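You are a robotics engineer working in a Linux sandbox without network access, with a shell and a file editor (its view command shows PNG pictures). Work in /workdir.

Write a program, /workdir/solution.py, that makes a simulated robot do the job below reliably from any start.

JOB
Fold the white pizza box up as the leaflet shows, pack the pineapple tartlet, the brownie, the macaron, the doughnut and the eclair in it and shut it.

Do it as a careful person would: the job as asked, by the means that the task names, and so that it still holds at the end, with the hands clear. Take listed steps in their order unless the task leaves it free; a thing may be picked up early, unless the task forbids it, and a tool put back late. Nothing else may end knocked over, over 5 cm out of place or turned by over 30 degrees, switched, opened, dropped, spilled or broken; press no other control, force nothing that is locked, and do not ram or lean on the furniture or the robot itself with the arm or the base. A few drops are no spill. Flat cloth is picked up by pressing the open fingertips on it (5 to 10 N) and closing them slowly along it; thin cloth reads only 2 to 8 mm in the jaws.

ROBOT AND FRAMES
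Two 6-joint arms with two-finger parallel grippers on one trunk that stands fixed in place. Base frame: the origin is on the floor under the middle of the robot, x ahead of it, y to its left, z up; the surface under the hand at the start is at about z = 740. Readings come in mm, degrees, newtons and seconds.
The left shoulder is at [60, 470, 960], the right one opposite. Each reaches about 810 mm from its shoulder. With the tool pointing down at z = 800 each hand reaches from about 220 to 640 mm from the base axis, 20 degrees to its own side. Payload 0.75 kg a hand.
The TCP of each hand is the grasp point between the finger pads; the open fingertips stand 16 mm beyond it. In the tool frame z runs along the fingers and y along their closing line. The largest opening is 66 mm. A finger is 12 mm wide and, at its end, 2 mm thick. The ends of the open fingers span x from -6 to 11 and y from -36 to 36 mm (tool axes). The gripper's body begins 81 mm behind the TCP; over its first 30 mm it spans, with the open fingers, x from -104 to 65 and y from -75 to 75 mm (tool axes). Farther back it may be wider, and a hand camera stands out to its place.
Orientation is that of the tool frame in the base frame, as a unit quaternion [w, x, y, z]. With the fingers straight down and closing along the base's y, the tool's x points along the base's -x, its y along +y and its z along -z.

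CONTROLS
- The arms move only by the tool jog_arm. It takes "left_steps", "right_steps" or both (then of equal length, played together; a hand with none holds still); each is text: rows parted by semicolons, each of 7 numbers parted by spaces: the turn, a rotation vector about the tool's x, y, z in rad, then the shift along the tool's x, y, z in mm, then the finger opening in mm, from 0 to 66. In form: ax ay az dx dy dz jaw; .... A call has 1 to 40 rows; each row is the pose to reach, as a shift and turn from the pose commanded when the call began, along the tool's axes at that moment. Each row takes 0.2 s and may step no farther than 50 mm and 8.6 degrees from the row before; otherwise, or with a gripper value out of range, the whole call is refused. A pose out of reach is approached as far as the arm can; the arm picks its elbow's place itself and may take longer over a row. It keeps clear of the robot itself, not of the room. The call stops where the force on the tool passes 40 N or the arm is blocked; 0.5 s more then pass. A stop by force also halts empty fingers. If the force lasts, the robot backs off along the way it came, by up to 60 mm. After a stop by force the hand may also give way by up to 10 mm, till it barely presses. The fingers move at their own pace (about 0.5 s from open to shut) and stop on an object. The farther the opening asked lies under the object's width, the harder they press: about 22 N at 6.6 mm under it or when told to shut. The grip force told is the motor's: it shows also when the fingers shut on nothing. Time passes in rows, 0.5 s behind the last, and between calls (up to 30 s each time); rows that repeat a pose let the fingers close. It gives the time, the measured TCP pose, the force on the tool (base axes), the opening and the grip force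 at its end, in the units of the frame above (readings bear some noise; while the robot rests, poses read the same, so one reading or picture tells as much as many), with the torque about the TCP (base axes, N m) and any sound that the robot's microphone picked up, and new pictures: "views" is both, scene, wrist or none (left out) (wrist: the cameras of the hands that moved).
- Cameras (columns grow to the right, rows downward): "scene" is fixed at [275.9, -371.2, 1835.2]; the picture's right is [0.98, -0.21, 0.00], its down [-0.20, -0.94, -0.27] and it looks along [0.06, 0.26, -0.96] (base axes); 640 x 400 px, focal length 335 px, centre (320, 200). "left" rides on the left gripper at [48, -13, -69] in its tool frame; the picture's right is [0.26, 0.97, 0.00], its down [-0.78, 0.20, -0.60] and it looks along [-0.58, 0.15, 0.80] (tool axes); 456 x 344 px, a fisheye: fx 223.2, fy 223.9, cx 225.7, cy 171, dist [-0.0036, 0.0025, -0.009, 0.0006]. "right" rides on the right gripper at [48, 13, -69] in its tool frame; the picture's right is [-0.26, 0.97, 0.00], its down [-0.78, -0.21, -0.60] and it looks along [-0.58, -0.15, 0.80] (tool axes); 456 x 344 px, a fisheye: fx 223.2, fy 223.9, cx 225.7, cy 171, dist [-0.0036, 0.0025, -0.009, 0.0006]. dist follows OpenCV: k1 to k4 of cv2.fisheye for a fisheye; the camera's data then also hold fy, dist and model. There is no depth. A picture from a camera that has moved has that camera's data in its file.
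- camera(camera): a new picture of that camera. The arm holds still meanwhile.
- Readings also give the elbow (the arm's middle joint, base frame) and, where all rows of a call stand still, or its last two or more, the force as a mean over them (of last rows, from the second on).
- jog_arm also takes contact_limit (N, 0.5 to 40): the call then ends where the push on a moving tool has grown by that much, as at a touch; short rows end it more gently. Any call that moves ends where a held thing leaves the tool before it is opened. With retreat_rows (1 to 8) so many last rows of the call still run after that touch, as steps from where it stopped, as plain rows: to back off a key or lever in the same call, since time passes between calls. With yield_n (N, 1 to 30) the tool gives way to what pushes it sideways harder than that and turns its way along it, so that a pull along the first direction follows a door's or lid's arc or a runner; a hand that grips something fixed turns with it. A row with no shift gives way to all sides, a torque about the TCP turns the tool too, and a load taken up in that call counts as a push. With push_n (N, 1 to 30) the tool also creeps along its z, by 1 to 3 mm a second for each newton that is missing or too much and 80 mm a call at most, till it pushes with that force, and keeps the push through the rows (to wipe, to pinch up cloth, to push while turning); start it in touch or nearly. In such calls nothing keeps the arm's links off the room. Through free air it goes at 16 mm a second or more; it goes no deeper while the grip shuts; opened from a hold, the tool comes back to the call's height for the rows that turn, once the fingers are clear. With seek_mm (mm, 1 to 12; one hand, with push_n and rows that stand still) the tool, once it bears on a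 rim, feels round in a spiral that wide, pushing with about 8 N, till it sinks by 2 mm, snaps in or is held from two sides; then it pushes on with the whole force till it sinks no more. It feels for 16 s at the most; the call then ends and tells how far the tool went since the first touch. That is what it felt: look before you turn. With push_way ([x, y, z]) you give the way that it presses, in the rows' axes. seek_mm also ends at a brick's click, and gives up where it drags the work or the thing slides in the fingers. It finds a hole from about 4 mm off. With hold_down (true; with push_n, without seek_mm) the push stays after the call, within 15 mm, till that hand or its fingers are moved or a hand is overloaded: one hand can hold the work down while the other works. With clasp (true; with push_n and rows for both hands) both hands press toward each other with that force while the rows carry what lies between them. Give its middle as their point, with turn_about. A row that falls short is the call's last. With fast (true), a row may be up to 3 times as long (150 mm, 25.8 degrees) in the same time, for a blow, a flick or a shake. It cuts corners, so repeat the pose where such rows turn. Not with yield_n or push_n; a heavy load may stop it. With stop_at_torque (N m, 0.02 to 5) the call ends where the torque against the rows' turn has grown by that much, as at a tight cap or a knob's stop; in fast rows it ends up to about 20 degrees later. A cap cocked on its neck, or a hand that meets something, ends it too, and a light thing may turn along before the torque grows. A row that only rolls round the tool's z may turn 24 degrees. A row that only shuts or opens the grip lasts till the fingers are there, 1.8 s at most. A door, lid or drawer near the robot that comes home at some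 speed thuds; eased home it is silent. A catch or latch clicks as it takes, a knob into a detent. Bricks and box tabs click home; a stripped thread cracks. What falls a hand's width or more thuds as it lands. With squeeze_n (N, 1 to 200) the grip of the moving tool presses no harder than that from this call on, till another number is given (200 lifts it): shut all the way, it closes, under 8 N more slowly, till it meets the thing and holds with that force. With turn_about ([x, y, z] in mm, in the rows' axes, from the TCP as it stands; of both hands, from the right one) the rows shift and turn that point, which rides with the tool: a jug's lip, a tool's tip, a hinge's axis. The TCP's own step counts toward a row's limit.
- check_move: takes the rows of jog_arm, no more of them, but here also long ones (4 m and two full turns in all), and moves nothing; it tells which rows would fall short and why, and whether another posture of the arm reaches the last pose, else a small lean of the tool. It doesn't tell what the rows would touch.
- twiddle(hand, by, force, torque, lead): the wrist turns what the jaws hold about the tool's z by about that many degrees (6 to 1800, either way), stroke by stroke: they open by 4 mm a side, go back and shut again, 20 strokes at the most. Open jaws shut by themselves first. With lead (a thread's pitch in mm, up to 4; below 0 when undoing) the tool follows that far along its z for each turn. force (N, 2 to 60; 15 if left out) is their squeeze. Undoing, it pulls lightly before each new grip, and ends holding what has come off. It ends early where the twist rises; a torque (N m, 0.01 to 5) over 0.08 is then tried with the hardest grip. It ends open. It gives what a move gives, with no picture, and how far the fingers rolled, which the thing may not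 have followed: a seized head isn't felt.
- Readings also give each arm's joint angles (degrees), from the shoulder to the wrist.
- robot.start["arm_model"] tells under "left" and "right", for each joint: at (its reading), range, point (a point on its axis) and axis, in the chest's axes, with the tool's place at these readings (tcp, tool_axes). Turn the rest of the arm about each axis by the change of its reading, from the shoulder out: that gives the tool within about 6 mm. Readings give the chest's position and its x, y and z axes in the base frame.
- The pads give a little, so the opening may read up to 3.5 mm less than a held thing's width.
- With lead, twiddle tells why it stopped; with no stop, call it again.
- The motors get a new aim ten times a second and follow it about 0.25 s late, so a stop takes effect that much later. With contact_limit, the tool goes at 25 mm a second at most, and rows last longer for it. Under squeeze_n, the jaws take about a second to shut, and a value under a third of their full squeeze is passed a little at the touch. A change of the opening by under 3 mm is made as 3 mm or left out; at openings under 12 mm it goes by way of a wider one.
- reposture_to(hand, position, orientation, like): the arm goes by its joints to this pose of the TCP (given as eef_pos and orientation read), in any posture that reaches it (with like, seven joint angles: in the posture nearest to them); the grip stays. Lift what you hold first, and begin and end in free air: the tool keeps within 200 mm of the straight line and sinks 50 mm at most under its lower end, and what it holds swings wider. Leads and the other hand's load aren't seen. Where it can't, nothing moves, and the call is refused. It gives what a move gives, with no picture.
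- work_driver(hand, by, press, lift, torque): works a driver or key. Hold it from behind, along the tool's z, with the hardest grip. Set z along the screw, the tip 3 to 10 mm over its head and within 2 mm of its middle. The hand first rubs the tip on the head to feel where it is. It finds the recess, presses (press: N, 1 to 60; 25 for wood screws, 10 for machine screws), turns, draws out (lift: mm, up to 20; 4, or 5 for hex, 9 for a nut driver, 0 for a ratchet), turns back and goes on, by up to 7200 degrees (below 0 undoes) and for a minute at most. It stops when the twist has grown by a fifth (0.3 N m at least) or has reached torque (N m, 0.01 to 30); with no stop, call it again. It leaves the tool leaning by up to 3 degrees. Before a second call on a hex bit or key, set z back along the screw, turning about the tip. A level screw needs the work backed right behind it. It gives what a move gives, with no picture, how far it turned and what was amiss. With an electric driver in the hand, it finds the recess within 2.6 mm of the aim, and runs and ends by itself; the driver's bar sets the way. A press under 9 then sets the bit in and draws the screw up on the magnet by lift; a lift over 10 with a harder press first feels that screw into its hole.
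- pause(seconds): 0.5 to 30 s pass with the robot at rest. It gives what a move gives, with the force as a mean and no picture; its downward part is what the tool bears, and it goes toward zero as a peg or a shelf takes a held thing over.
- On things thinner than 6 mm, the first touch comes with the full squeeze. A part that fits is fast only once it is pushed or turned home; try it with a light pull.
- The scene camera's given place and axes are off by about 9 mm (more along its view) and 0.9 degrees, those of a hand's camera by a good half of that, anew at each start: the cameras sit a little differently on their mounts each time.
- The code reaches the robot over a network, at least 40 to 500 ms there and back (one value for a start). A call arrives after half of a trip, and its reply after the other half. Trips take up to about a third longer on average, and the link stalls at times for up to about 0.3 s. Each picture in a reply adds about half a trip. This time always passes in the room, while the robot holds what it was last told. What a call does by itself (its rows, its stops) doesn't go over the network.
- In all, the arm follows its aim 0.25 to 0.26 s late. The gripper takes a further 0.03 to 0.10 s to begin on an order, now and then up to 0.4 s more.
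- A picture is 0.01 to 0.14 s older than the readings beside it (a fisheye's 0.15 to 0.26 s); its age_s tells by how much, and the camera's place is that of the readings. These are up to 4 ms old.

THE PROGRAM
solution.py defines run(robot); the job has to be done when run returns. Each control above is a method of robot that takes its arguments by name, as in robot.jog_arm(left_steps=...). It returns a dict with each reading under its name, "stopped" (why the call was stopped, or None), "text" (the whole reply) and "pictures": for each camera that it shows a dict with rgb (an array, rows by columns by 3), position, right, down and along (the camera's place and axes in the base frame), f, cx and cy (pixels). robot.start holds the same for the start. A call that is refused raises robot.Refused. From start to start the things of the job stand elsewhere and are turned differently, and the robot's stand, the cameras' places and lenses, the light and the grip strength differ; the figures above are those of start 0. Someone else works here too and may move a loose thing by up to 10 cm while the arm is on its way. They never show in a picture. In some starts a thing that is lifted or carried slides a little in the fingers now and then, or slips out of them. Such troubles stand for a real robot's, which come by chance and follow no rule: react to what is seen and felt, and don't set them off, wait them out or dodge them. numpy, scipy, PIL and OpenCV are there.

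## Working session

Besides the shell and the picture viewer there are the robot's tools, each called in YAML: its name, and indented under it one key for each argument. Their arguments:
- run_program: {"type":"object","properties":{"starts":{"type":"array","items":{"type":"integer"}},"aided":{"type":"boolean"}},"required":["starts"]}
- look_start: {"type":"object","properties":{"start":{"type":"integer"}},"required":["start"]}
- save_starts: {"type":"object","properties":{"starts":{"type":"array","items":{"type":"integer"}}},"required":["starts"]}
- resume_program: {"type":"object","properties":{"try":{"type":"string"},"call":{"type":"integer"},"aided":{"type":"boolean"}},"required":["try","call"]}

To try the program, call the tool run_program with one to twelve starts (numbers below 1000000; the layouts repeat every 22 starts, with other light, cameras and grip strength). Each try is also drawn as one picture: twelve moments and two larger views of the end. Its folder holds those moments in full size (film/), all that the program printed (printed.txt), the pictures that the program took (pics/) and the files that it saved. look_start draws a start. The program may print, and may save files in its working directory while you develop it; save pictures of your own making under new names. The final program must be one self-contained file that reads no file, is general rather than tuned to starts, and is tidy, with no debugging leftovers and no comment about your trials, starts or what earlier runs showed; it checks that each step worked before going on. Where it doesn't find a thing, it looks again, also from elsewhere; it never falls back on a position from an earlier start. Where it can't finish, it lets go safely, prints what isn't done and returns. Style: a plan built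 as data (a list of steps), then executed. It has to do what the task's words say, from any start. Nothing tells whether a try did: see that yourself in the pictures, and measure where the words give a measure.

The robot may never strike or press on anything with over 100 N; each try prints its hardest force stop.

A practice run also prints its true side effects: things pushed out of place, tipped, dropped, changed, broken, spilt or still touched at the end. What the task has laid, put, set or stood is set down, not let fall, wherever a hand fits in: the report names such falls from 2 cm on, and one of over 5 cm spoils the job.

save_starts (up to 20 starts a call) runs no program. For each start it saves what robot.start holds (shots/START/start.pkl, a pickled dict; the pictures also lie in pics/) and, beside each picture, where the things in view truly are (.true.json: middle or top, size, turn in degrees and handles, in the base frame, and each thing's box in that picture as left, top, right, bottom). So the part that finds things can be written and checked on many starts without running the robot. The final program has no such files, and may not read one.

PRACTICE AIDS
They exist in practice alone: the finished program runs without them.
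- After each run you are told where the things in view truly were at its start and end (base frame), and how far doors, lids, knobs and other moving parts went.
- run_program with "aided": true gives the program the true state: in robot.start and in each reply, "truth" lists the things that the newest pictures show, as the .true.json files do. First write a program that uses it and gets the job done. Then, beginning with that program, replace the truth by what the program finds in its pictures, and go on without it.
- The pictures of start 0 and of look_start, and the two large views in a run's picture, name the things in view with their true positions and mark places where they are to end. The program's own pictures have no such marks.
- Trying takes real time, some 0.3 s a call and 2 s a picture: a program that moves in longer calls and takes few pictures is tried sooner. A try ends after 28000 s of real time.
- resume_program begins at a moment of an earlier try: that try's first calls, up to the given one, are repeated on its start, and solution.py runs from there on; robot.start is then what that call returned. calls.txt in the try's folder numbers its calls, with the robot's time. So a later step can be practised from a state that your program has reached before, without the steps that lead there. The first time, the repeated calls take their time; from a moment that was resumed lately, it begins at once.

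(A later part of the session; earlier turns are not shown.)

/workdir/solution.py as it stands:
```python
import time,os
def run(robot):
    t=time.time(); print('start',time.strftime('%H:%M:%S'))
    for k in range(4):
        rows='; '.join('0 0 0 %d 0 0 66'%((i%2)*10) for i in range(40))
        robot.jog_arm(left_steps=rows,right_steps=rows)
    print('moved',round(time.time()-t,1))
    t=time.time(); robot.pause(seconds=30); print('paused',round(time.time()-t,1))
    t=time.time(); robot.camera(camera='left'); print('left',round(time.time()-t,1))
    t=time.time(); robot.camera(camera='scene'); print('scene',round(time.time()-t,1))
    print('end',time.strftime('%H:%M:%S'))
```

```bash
if __name__=='__main__':
    text=core(); print(text.count('\n'),'lines; long:',[i+1 for i,l in enumerate(text.split('\n')) if len(l)>WIDTH])
    if len(sys.argv)>1: text+=f'\nMODE={sys.argv[1]!r}\nRESUME={sys.argv[2:]!r}\n'+open('/workdir/hooks.py').read()
    open('/workdir/solution.py','w').write(text)
EOF
cat > lab.py <<'EOF'
"""Offline helpers on top of the core modules."""
import sys,json,pickle,glob,os,time
os.environ.setdefault('OMP_NUM_THREADS','1'); os.environ.setdefault('OPENBLAS_NUM_THREADS','1')
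from PIL import Image
for _f in sorted(glob.glob('/workdir/core/*.py')): exec(compile(open(_f).read(),_f,'exec'),globals())
np.set_printoptions(precision=1,suppress=True,linewidth=170)
def start(i): return pickle.load(open(f'/workdir/shots/{i%22}/start.pkl','rb'))
def truth(i):
    return {t['name'].replace('white pizza ',''):t for c in ['scene','left','right'] for t in json.load(open(f'/workdir/shots/{i%22}/pics/000_{c}.true.json'))['things']}
def true_pose(i): t=truth(i)['box']; return np.array([*t['centre'][:2],t['yaw']%360-180])
def sheet(ims,cols,out='/workdir/v/a.png',scale=1.0):
    ims=[cv2.resize(i,None,fx=scale,fy=scale,interpolation=cv2.INTER_CUBIC if scale>1 else cv2.INTER_AREA) if scale!=1 else i for i in ims]
    h=max(i.shape[0] for i in ims); w=max(i.shape[1] for i in ims)
    W=np.zeros((h*((len(ims)+cols-1)//cols),w*cols,3),np.uint8)
    for k,i in enumerate(ims): W[h*(k//cols):h*(k//cols)+i.shape[0],w*(k%cols):w*(k%cols)+i.shape[1]]=i
    Image.fromarray(W).save(out)
def rundir(n,s='*'): return glob.glob(f'/workdir/runs/{int(n):03d}_start{s}')[0]
def png(path): return np.array(Image.open(path).convert('RGB'))
def label(im,text): im=im.copy(); cv2.putText(im,text,(4,16),0,.55,(255,255,0),2); return im
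def draw(picture,pose,angles,col=(255,0,0),im=None,scale=1):
    im=cv2.resize(picture.rgb,None,fx=scale,fy=scale,interpolation=cv2.INTER_CUBIC) if im is None else im
    for o in outlines(pose,angles):
        for a,b in zip(o,np.roll(o,-1,0)):
            P=np.linspace(a,b,max(2,int(length(a-b)/4))); P=P[(P-picture.eye)@picture.R[:,2]>5]
            for x,y in (picture.project(P)+.5)*scale-.5:
                if 0<=x<im.shape[1]-1 and 0<=y<im.shape[0]-1: im[int(round(y)),int(round(x))]=col
    return im
EOF
python - <<'EOF'
from lab import *
for i in range(22):
    st=start(i); W=World(st); W.expect_pose([420,-100,0],20,5); t=time.time()
    shots=[Shot(k,Picture(st['pictures'][k]),joint_readings(k,st) if k!='scene' else None) for k in ('right','scene','left')]
    for s in shots:
        if s.camera!='scene': W.see_fingers(s,st[s.camera+'_width'])
    r=search([W.view(s) for s in shots[:2]],W.pose,W.angles,160,50); t1=time.time()-t
    f=W.search(shots[:2],160,50)
    print(i,true_pose(i),r-true_pose(i),W.pose-true_pose(i),f and (round(f.share,2),len(f.marks['found'])),W.x[24:27],'%.1f %.1f'%(t1,time.time()-t))
EOF
```

```text
0 [ 472. -190.   -1.] [-7.  0.  1.] [-1.8  3.1  0.1] (np.float64(0.86), 406) [-10.7   3.6   6.9] 0.3 0.6
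1 [431. -83. -17.] [  4.  -17.   -0.5] [ 3.  -6.8 -0. ] (np.float64(0.83), 393) [  8.    4.3 -12.8] 0.3 0.6
2 [441. -81.  -6.] [-1.  11.   3.5] [ 6.7 -0.8  0.1] (np.float64(0.86), 354) [-5.6  0.2  0.5] 0.3 0.6
3 [420. -80.  16.] [-10.   0.  -1.] [ 2.7 -2.1 -0.5] (np.float64(0.85), 363) [-1.5  3.6 -1. ] 0.3 0.6
4 [ 383. -135.  -29.] [12. 30. -1.] [ 3.3 -2.1 -0.7] (np.float64(0.84), 294) [-0.8  3.2 -1.2] 0.3 0.6
5 [ 423. -127.  -24.] [ -8. -28.  -1.] [ 3.2 -3.9 -0.5] (np.float64(0.85), 329) [-2.6 -0.8  4.7] 0.2 0.6
6 [ 371. -109.    3.] [ 4.  -6.  -0.5] [ 0.5 -2.9 -0.3] (np.float64(0.86), 345) [-0.7 10.2 -2.8] 0.2 0.6
7 [410. -76. -28.] [  5.  -14.   -4.5] [-2.1  2.  -0.1] (np.float64(0.85), 340) [ 7.8  1.2 -8.5] 0.2 0.5
8 [ 409. -105.  -38.] [ 26.  -15.    5.5] [10.  -1.4  0.1] (np.float64(0.83), 316) [-2.7 -1.8 -2. ] 0.2 0.5
9 [496. -24.   7.] [-1.   4.   0.5] [-3.7  1.2  0.5] (np.float64(0.86), 347) [  5.2   4.6 -12.3] 0.3 0.6
10 [426. -47.  -4.] [-6. 12. -1.] [ 4.5 -3.8 -0.6] (np.float64(0.8), 315) [0.1 4.2 1.2] 0.2 0.6
11 [420. -24.   5.] [-15.   4.   0.] [-2.2  0.3 -0.3] (np.float64(0.87), 352) [ 5.5 -4.1 -1.2] 0.3 0.6
12 [364. -58.  13.] [ 1.  -2.  -0.5] [ 0.8 -2.1 -0.4] (np.float64(0.86), 343) [ 1.3  1.5 -5.6] 0.3 0.6
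13 [428. -79. -17.] [ 2.  -6.  -0.5] [ 3.2 -5.2 -0.4] (np.float64(0.79), 363) [ 0.4 -0.2 -2.8] 0.2 0.5
14 [ 362. -108.   -1.] [ 3.   3.  -1.5] [ 2.   0.9 -0.3] (np.float64(0.82), 365) [ 6.9  6.9 -9.7] 0.3 0.6
15 [451. -61. -11.] [4.  1.  3.5] [ 7.7  1.1 -0.3] (np.float64(0.85), 335) [-2.8 -6.4 -0.2] 0.3 0.5
16 [ 394. -139.    1.] [1.  4.  1.5] [ 1.2 -1.2 -0.3] (np.float64(0.81), 394) [-2.6  1.3  0.8] 0.2 0.5
17 [406. -76.   3.] [ 9.  -4.  -0.5] [ 6.5 -5.9 -0.7] (np.float64(0.83), 332) [ 1.6  1.3 -1.8] 0.2 0.6
18 [ 470. -120.    7.] [ 5.  -5.   0.5] [ 4.9 -0.6  0.2] (np.float64(0.86), 355) [-0.9 -1.7 -4.7] 0.2 0.6
19 [ 438. -189.   16.] [12.  14.  -3.5] [-1.   4.3  0. ] (np.float64(0.86), 368) [ 4.5  5.4 -5.1] 0.3 0.6
20 [435. -40.  17.] [  0.  -15.    0.5] [ 3.3 -3.5 -1. ] (np.float64(0.85), 410) [-1.  -5.3 -1. ] 0.3 0.6
21 [406. -97.  31.] [ 4. -3. -1.] [ 4.3 -1.9 -0.3] (np.float64(0.87), 340) [-0.2  0.3 -2.7] 0.2 0.5
```

```bash
cd /workdir && ls && wc -l core/*.py src/*.py build.py lab.py
```

```text
build.py
build.sh
core
dev.py
dry.py
lab.py
pics
runs
shots
solution.py
src
start0
v
    75 core/a_geometry.py
    82 core/b_box.py
   214 core/c_vision.py
    95 core/d_world.py
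   118 src/arm.py
    41 src/arm0.py
    29 src/box.py
    25 src/cam.py
    55 src/common.py
    66 src/dbg.py
    42 src/e1.py
    23 src/e10.py
    22 src/e11.py
    23 src/e12.py
     2 src/e13.py
     4 src/e14.py
     9 src/e15.py
    16 src/e16.py
    20 src/e17.py
    20 src/e18.py
    29 src/e19.py
    31 src/e2.py
    23 src/e20.py
    22 src/e21.py
    51 src/e22.py
    46 src/e23.py
    25 src/e24.py
    34 src/e25.py
    20 src/e26.py
    17 src/e3.py
    21 src/e4.py
    17 src/e5.py
    29 src/e6.py
     8 src/e7.py
    13 src/e8.py
    54 src/e9.py
   161 src/fit.py
    60 src/flap.py
    65 src/fold.py
    29 src/front.py
    34 src/hand.py
    53 src/kin.py
    43 src/pack.py
    68 src/world.py
    90 build.py
    27 lab.py
  2051 total
```

```bash
cd /workdir && cat build.py && cat core/a_geometry.py core/b_box.py
```

```text
"""python build.py [dev [RUN CALL]] : core/*.py -> solution.py, formatted; dev appends the logging hooks."""
import ast,sys,glob,io,tokenize,re
WIDTH=120
class Selfish(ast.NodeTransformer):
    def visit_ClassDef(s,node):
        for f in node.body:
            if isinstance(f,ast.FunctionDef) and f.args.args and f.args.args[0].arg=='s':
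                for n in ast.walk(f):
                    if isinstance(n,ast.Name) and n.id=='s': n.id='self'
                    if isinstance(n,ast.arg) and n.arg=='s': n.arg='self'
        return node
def tokens(text):
    return [t for t in tokenize.generate_tokens(io.StringIO(text).readline) if t.string.strip()]
def wrap(line):
    """Breaks one logical line inside its brackets, as shallowly as will do."""
    if len(line)<=WIDTH: return [line]
    indent=len(line)-len(line.lstrip()); text=line.strip()
    try: T=tokens(text+(' pass' if text.endswith(':') else ''))
    except Exception: return [line]
    T=[t for t in T if t.start[1]<len(text)]; breaks=[]; stack=[]; infor=[]; fs=0
    for i,t in enumerate(T):
        if t.type==tokenize.FSTRING_START: fs+=1
        if t.type==tokenize.FSTRING_END: fs-=1; continue
        if fs: continue
        if t.type==tokenize.OP and t.string in '([{': stack.append(t.end[1]); infor.append(False); breaks.append((t.end[1],len(stack),None,6,tuple(stack)))
        elif t.type==tokenize.OP and t.string in ')]}': stack.pop(); infor.pop()
        elif stack and t.string=='for': breaks.append((t.start[1],len(stack),stack[-1],0,tuple(stack))); infor[-1]=True
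        elif stack and t.string=='in': infor[-1]=False
        elif stack and t.string==',' and not infor[-1]: breaks.append((T[i+1].start[1],len(stack),stack[-1],1,tuple(stack)))
        elif stack and t.string in ('if','else','and','or'): breaks.append((t.start[1],len(stack),stack[-1],2,tuple(stack)))
        elif stack and t.string in '+-*@&|' and text[t.start[1]-1]==' ' and text[t.end[1]]==' ': breaks.append((t.start[1],len(stack),stack[-1],5,tuple(stack)))
    best={}
    def solve(start,col,cols):
        key=(start,col,tuple(sorted(cols.items())))
        if key in best: return best[key]
        if col+len(text)-start<=WIDTH: r=(0,[' '*col+text[start:]])
        else:
            r=(1e9,[' '*col+text[start:]])
            options=[b for b in breaks if start<b[0] and col+len(text[start:b[0]].rstrip())<=WIDTH]
            for pos,depth,opener,cost,st in sorted(options,key=lambda b:(b[1]*4+b[3],-b[0]))[:6]:
                c={o:cols[o] if o<=start else col+o-start for o in st}
                if opener is None: c[st[-1]]=max([indent]+[v for o,v in cols.items() if o in st])+4
                k,rest=solve(pos,c[st[-1]],c); k+=10+depth*4+cost+(WIDTH-col-pos+start)/200
                if k<r[0]: r=(k,[' '*col+text[start:pos].rstrip()]+rest)
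        best[key]=r; return r
    return solve(0,indent,{})[1]
def table(node):
    v=node.value; head=ast.unparse(node.targets[0])+' = '
    if isinstance(v,ast.Dict): items=[f'{ast.unparse(k)}: {ast.unparse(x)}' for k,x in zip(v.keys,v.values)]; b='{}'
    else: items=[ast.unparse(x) for x in v.elts]; b='[]'
    return [head+b[0]]+['    '+i+',' for i in items]+[b[1]]
def pretty(source):
    tree=Selfish().visit(ast.parse(source)); out=[]; was=None
    for i,node in enumerate(tree.body):
        kind='def' if isinstance(node,(ast.FunctionDef,ast.ClassDef)) else 'import' if isinstance(node,(ast.Import,ast.ImportFrom)) else 'line'
        if isinstance(node,ast.Expr) and isinstance(node.value,ast.Constant):
            if i==0: out+=['"""'+node.value.value+'"""']; continue
            kind='head'; lines=[('# ---- '+node.value.value[3:]+' ').ljust(WIDTH,'-')]
        else:
            lines=ast.unparse(node).split('\n')
            if isinstance(node,ast.Assign) and isinstance(node.value,(ast.List,ast.Dict)) and len(lines[0])>WIDTH: lines=table(node)
        if was=='head': out+=['']*(1+(kind=='def'))
        elif kind in ('def','head') or was=='def': out+=['','']
        elif lines[0]=='import cv2': out+=['']
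        doc=False; nested=None
        for l in lines:
            ind=len(l)-len(l.lstrip())
            if nested is not None and l.strip() and not doc and ind<=nested:
                if out[-1]: out+=['']
                nested=None
            if not doc and re.match(r' +def ',l) and (kind=='def' and (isinstance(node,ast.FunctionDef) or ind>4)): nested=ind
            plain=not doc and '"""' not in l
            if l.count('"""')==1: doc=not doc
            if plain:
                m=re.match(r'(\s*(?:return|[\w., *]+ =) )\((.*)\)$',l)
                if m and len(l)-2<=WIDTH:
                    try:
                        if isinstance(ast.parse(m[2],mode='eval').body,ast.Tuple) and not m[2].endswith(','): l=m[1]+m[2]
                    except SyntaxError: pass
                out+=wrap(l)
            else: out+=[l]
        was=kind
    text='\n'.join(out)+'\n'
    assert ast.dump(ast.parse(text))==ast.dump(tree)
    return text
def core(): return pretty('\n'.join(open(f).read() for f in sorted(glob.glob('/workdir/core/*.py'))))
if __name__=='__main__':
    text=core(); print(text.count('\n'),'lines; long:',[i+1 for i,l in enumerate(text.split('\n')) if len(l)>WIDTH])
    if len(sys.argv)>1: text+=f'\nMODE={sys.argv[1]!r}\nRESUME={sys.argv[2:]!r}\n'+open('/workdir/hooks.py').read()
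    open('/workdir/solution.py','w').write(text)
"""Folds the pizza box, packs the five pastries in it and shuts it. The job is the list PLAN at the end.

Lengths are in mm, angles in degrees, forces in N. The box's own frame has its origin on the table under the middle
of the base, with u across the box and v toward its front wall. Panels on the side of +u end in F (far from the
robot), those on the side of -u in N (near). A hinge's angle is 0 while the blank lies flat.
"""
import re
from collections import Counter, namedtuple
import cv2
import numpy as np
from scipy import ndimage
from scipy.spatial import ConvexHull
from scipy.spatial.transform import Rotation
'## Geometry'
HANDS=('left','right')
UP=np.array([0,0,1.])
class Trouble(Exception):
    """A step cannot go on as planned."""
class Stopped(Trouble):
    """A move ended early."""
def sin(angle): return np.sin(np.radians(angle))
def cos(angle): return np.cos(np.radians(angle))
def bearing(v): return np.degrees(np.arctan2(v[1],v[0]))
def wrapped(angle,period=360): return (angle+period/2)%period-period/2
def length(v): return np.linalg.norm(v,axis=-1)
def unit(v): return np.asarray(v,float)/(length(v)[...,None]+1e-12)
def rx(a): return np.array([[1,0,0],[0,cos(a),-sin(a)],[0,sin(a),cos(a)]])
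def ry(a): return np.array([[cos(a),0,sin(a)],[0,1,0],[-sin(a),0,cos(a)]])
def rz(a): return np.array([[cos(a),-sin(a),0],[sin(a),cos(a),0],[0,0,1]])
def rotvec(R): return Rotation.from_matrix(R).as_rotvec()
def rotmat(radians): return Rotation.from_rotvec(radians).as_matrix()
def turn_between(A,B): return np.degrees(length(rotvec(A.T@B)))
def aimed(heading,tilt,roll=0.):
    """Tool axes: fingers tilted from straight down toward the heading. At roll 0 the camera is on the underside."""
    return rz(heading)@ry(-tilt)@np.diag([-1.,1,-1])@rz(roll)
'## The arms as mechanisms'
FLANGE=np.array([[0,0,1.],[0,1,0],[-1,0,0]])
UPPER_ARM,FOREARM,WRIST_TO_TCP,ELBOW_CRANK=305.94,300.,199.8,11.31
JOINT_RANGES=np.array([[-173,173],[-102,68],[27,176],[-173,173],[12,124],[-173,173.]])
JOINT_STIFFNESS=np.array([2.7,4.6,4.6,1.8,6.,1.])
SHOULDER={'left':np.array([60,470.,960]),'right':np.array([60,-470.,960])}
JOINT_SIGNS={'left':np.array([-1,1,1,-1,1,-1.]),'right':np.ones(6)}
def linkage(side,q):
    """The TCP, the tool's axes, and a point and the direction of each joint's axis."""
    q=np.asarray(q)*JOINT_SIGNS[side]; shoulder,waist=SHOULDER[side],rz(q[0])
    elbow=shoulder+waist@ry(q[1]+ELBOW_CRANK)@[0,0,UPPER_ARM]
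    forearm=waist@ry(q[1]+q[2]-90); wrist=elbow+forearm@[FOREARM,0,0]
    rolled=forearm@rx(q[3]); bent=rolled@ry(q[4]); R=bent@rx(q[5])@FLANGE
    axes=np.array([UP,waist[:,1],waist[:,1],forearm[:,0],rolled[:,1],bent[:,0]])*JOINT_SIGNS[side][:,None]
    return wrist+R[:,2]*WRIST_TO_TCP,R,np.array([shoulder,shoulder,elbow,wrist,wrist,wrist]),axes
def forward(side,q): return linkage(side,q)[:2]
def jacobian(side,q):
    tcp,_,points,axes=linkage(side,q)
    return np.vstack([np.cross(axes,tcp-points).T,axes.T])
def inverse(side,tcp,R):
    """The joint angles for a pose of the tool, elbow up, or None if it is out of reach."""
    d=tcp-R[:,2]*WRIST_TO_TCP-SHOULDER[side]; level=length(d[:2])
    c=(UPPER_ARM**2+d@d-FOREARM**2)/(2*UPPER_ARM*length(d))
    if abs(c)>=1: return None
    lean=np.degrees(np.arctan2(level,d[2])-np.arccos(c))
    dip=bearing([level-UPPER_ARM*sin(lean),UPPER_ARM*cos(lean)-d[2]])
    M=(rz(bearing(d))@ry(dip)).T@R@FLANGE.T
    wrist=[bearing([-M[2,0],M[1,0]]),np.degrees(np.arccos(np.clip(M[0,0],-1,1))),bearing([M[0,2],M[0,1]])]
    return np.array([bearing(d),lean-ELBOW_CRANK,dip+90-lean+ELBOW_CRANK,*wrist])*JOINT_SIGNS[side]
def joint_readings(side,reply):
    """The six joint angles, refined by the finer reading of the TCP."""
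    q=np.delete(reply[side+'_joint angles'],2)
    miss=np.array(reply[side+'_eef_pos'])-forward(side,q)[0]
    return q+np.degrees(np.linalg.lstsq(jacobian(side,q)[:3],miss,rcond=None)[0])
def joint_play(side,q):
    """How far each joint sags from its command, and how far friction makes it trail."""
    _,R,points,axes=linkage(side,q); shoulder,elbow,wrist=points[1:4]
    masses=[(.8,shoulder+(elbow-shoulder)*.68),(.79,elbow+(wrist-elbow)*.37),(.42,wrist-(wrist-elbow)*.17),(.865,wrist+R[:,2]*101.6)]
    load=sum(axes[1]@np.cross((centre-shoulder)/1000,-9.81*mass*UP) for mass,centre in masses)
    return np.array([0,.13+.16*load,.17,0,.08,0]),np.array([.13,.67+.06*load,.37,.14,.22,.17])
'## The box'
TABLE,CARD=740.,2.8
HALF_WIDTH,HALF_DEPTH,RIM=101.6,106.6,53.8
INNER_CREASE,INNER_END,LID_END,LID_HALF_WIDTH=164.4,213.1,-361.3,97.
Panel=namedtuple('Panel','parent pivot axis outline cut')
def blank():
    """The panels of the flat blank. An outline starts with the crease; cut numbers its free edges."""
    panels={}
    def add(name,parent,out,outline,cut):
        outline=np.c_[outline,np.zeros(len(outline))]
        panels[name]=Panel(parent,(outline[0]+outline[1])/2,np.cross([*out,0.],UP),outline,cut)
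    def strip(name,parent,first,last,cut=()):
        outline=[(-first[0],first[1]),first,last,(-last[0],last[1])]
        add(name,parent,(0,np.sign(last[1])),outline,cut)
    strip('base',None,(HALF_WIDTH,-HALF_DEPTH),(HALF_WIDTH,HALF_DEPTH))
    strip('front','base',(HALF_WIDTH,HALF_DEPTH),(HALF_WIDTH,157.6),(1,3))
    strip('top','front',(98.5,157.6),(98.5,INNER_CREASE))
    strip('inner','top',(98.5,INNER_CREASE),(96.4,INNER_END),(1,2,3))
    strip('back','base',(HALF_WIDTH,-HALF_DEPTH),(HALF_WIDTH,-157.7),(1,3))
    strip('lid','back',(LID_HALF_WIDTH,-157.7),(LID_HALF_WIDTH,LID_END))
    strip('lip','lid',(93,LID_END),(81,-405),(1,2,3))
    wall=np.array([(HALF_WIDTH,-103.3),(HALF_WIDTH,103.3),(152.8,103.3),(152.8,-103.3)])
    front_ear=np.array([(103.5,103.3),(150.9,103.3),(150.9,143),(141.6,162.9),(103.5,162.9)])
    back_ear=np.array([(103.5,-103.3),(151.2,-103.3),(151.2,-141.5),(142,-161.2),(103.5,-161.2)])
    wing=np.array([(97,-355.5),(97,-162),(113,-171),(129,-188.5),(140.8,-212),(140.8,-338.5)])
    for end,sign in (('N',-1),('F',1)):
        add('side'+end,'base',(sign,0),wall*[sign,1],(2,))
        add('frontEar'+end,'side'+end,(0,1),front_ear*[sign,1],(1,2,3,4))
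        add('backEar'+end,'side'+end,(0,-1),back_ear*[sign,1],(1,2,3,4))
        add('wing'+end,'lid',(sign,0),wing*[sign,1],(1,2,3,4,5))
    return panels
PANELS=blank()
NAMES=list(PANELS)
HINGES=NAMES[1:]
def borders(outline):
    """The edges of a convex outline as start, end and outward direction."""
    ends=np.roll(outline,-1,0); out=unit(np.cross(ends-outline,UP))
    return outline,ends,out*np.sign(((outline-outline.mean(0))*out).sum(1))[:,None]
BORDERS={name:borders(panel.outline) for name,panel in PANELS.items()}
def outside(name,points):
    """How far points, in the blank's coordinates, lie outside a panel's outline."""
    starts,_,out=BORDERS[name]
    return (points@out.T-(starts*out).sum(1)).max(-1)
def frames(pose,angles):
    """Rotation and shift of each panel, from the flat blank's coordinates to the base frame."""
    placed={'base':(rz(pose[2]),np.array([pose[0],pose[1],TABLE+CARD/2]))}
    for name in HINGES:
        panel=PANELS[name]; R,shift=placed[panel.parent]; fold=rotmat(panel.axis*np.radians(angles[name]))
        placed[name]=(R@fold,shift+R@(panel.pivot-fold@panel.pivot))
    return placed
def outlines(pose,angles): return [PANELS[name].outline@R.T+shift for name,(R,shift) in frames(pose,angles).items()]
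def sprung(angle):
    """Where a crease comes to rest after it was bent this far."""
    return max(0.,.6*angle-8.5)
'## Solid shapes'
def block(xs,ys,zs): return np.array([(x,y,z) for x in xs for y in ys for z in zs],float)
class Solid:
    """A convex body: its faces, and points along its edges."""
    def __init__(s,corners,step=6.):
        hull=ConvexHull(corners); s.faces=np.unique(hull.equations.round(5),axis=0)
        on_face=np.abs(corners@s.faces[:,:3].T+s.faces[:,3])<.02
        edges=[corners[[i,j]] for i in hull.vertices for j in hull.vertices if i<j and (on_face[i]&on_face[j]).sum()>1]
        s.points=np.vstack([np.linspace(a,b,2+int(length(a-b)/step)) for a,b in edges])
        s.middle=corners.mean(0); s.size=length(corners-s.middle).max()
Placed=namedtuple('Placed','solid R shift')
def gap(these,those,most):
    """The least distance between two lists of placed solids, up to most."""
    for a in these:
        for b in those:
            apart=length(a.R@a.solid.middle+a.shift-b.R@b.solid.middle-b.shift)
            if apart<a.solid.size+b.solid.size+most:
                for one,other in ((a,b),(b,a)):
                    points=(one.solid.points@one.R.T+one.shift-other.shift)@other.R
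                    most=min(most,(points@other.solid.faces[:,:3].T+other.solid.faces[:,3]).max(1).min())
    return most
FINGER=np.vstack([block((-1.8,7.8),(0,2.4),(15.6,)),block((-22,20),(5.5,27),(-42,)),block((-22,20),(8,38),(-81,))])
FINGERS={1:Solid(FINGER,3.),-1:Solid(FINGER*[1,-1,1],3.)}
PALM=[Solid(block((-28,28),(-75,75),(-112,-81))),Solid(block((-34,34),(-34,34),(-225,-112)),12.),Solid(block((-112,-30),(-23,23),(-140,-96))),Solid(block((28,65),(-28,28),(-100,-60)))]
def finger_solids(way,which=(1,-1)): return [Placed(FINGERS[k],way.R,way.tcp+way.R[:,1]*k*way.jaw/2) for k in which]
def palm_solids(way): return [Placed(solid,way.R,way.tcp) for solid in PALM]
SLABS={name:Solid(np.vstack([panel.outline+UP*CARD/2,panel.outline-UP*CARD/2]),4.) for name,panel in PANELS.items()}
def box_solids(pose,angles): return [Placed(SLABS[name],*frame) for name,frame in frames(pose,angles).items()]
```

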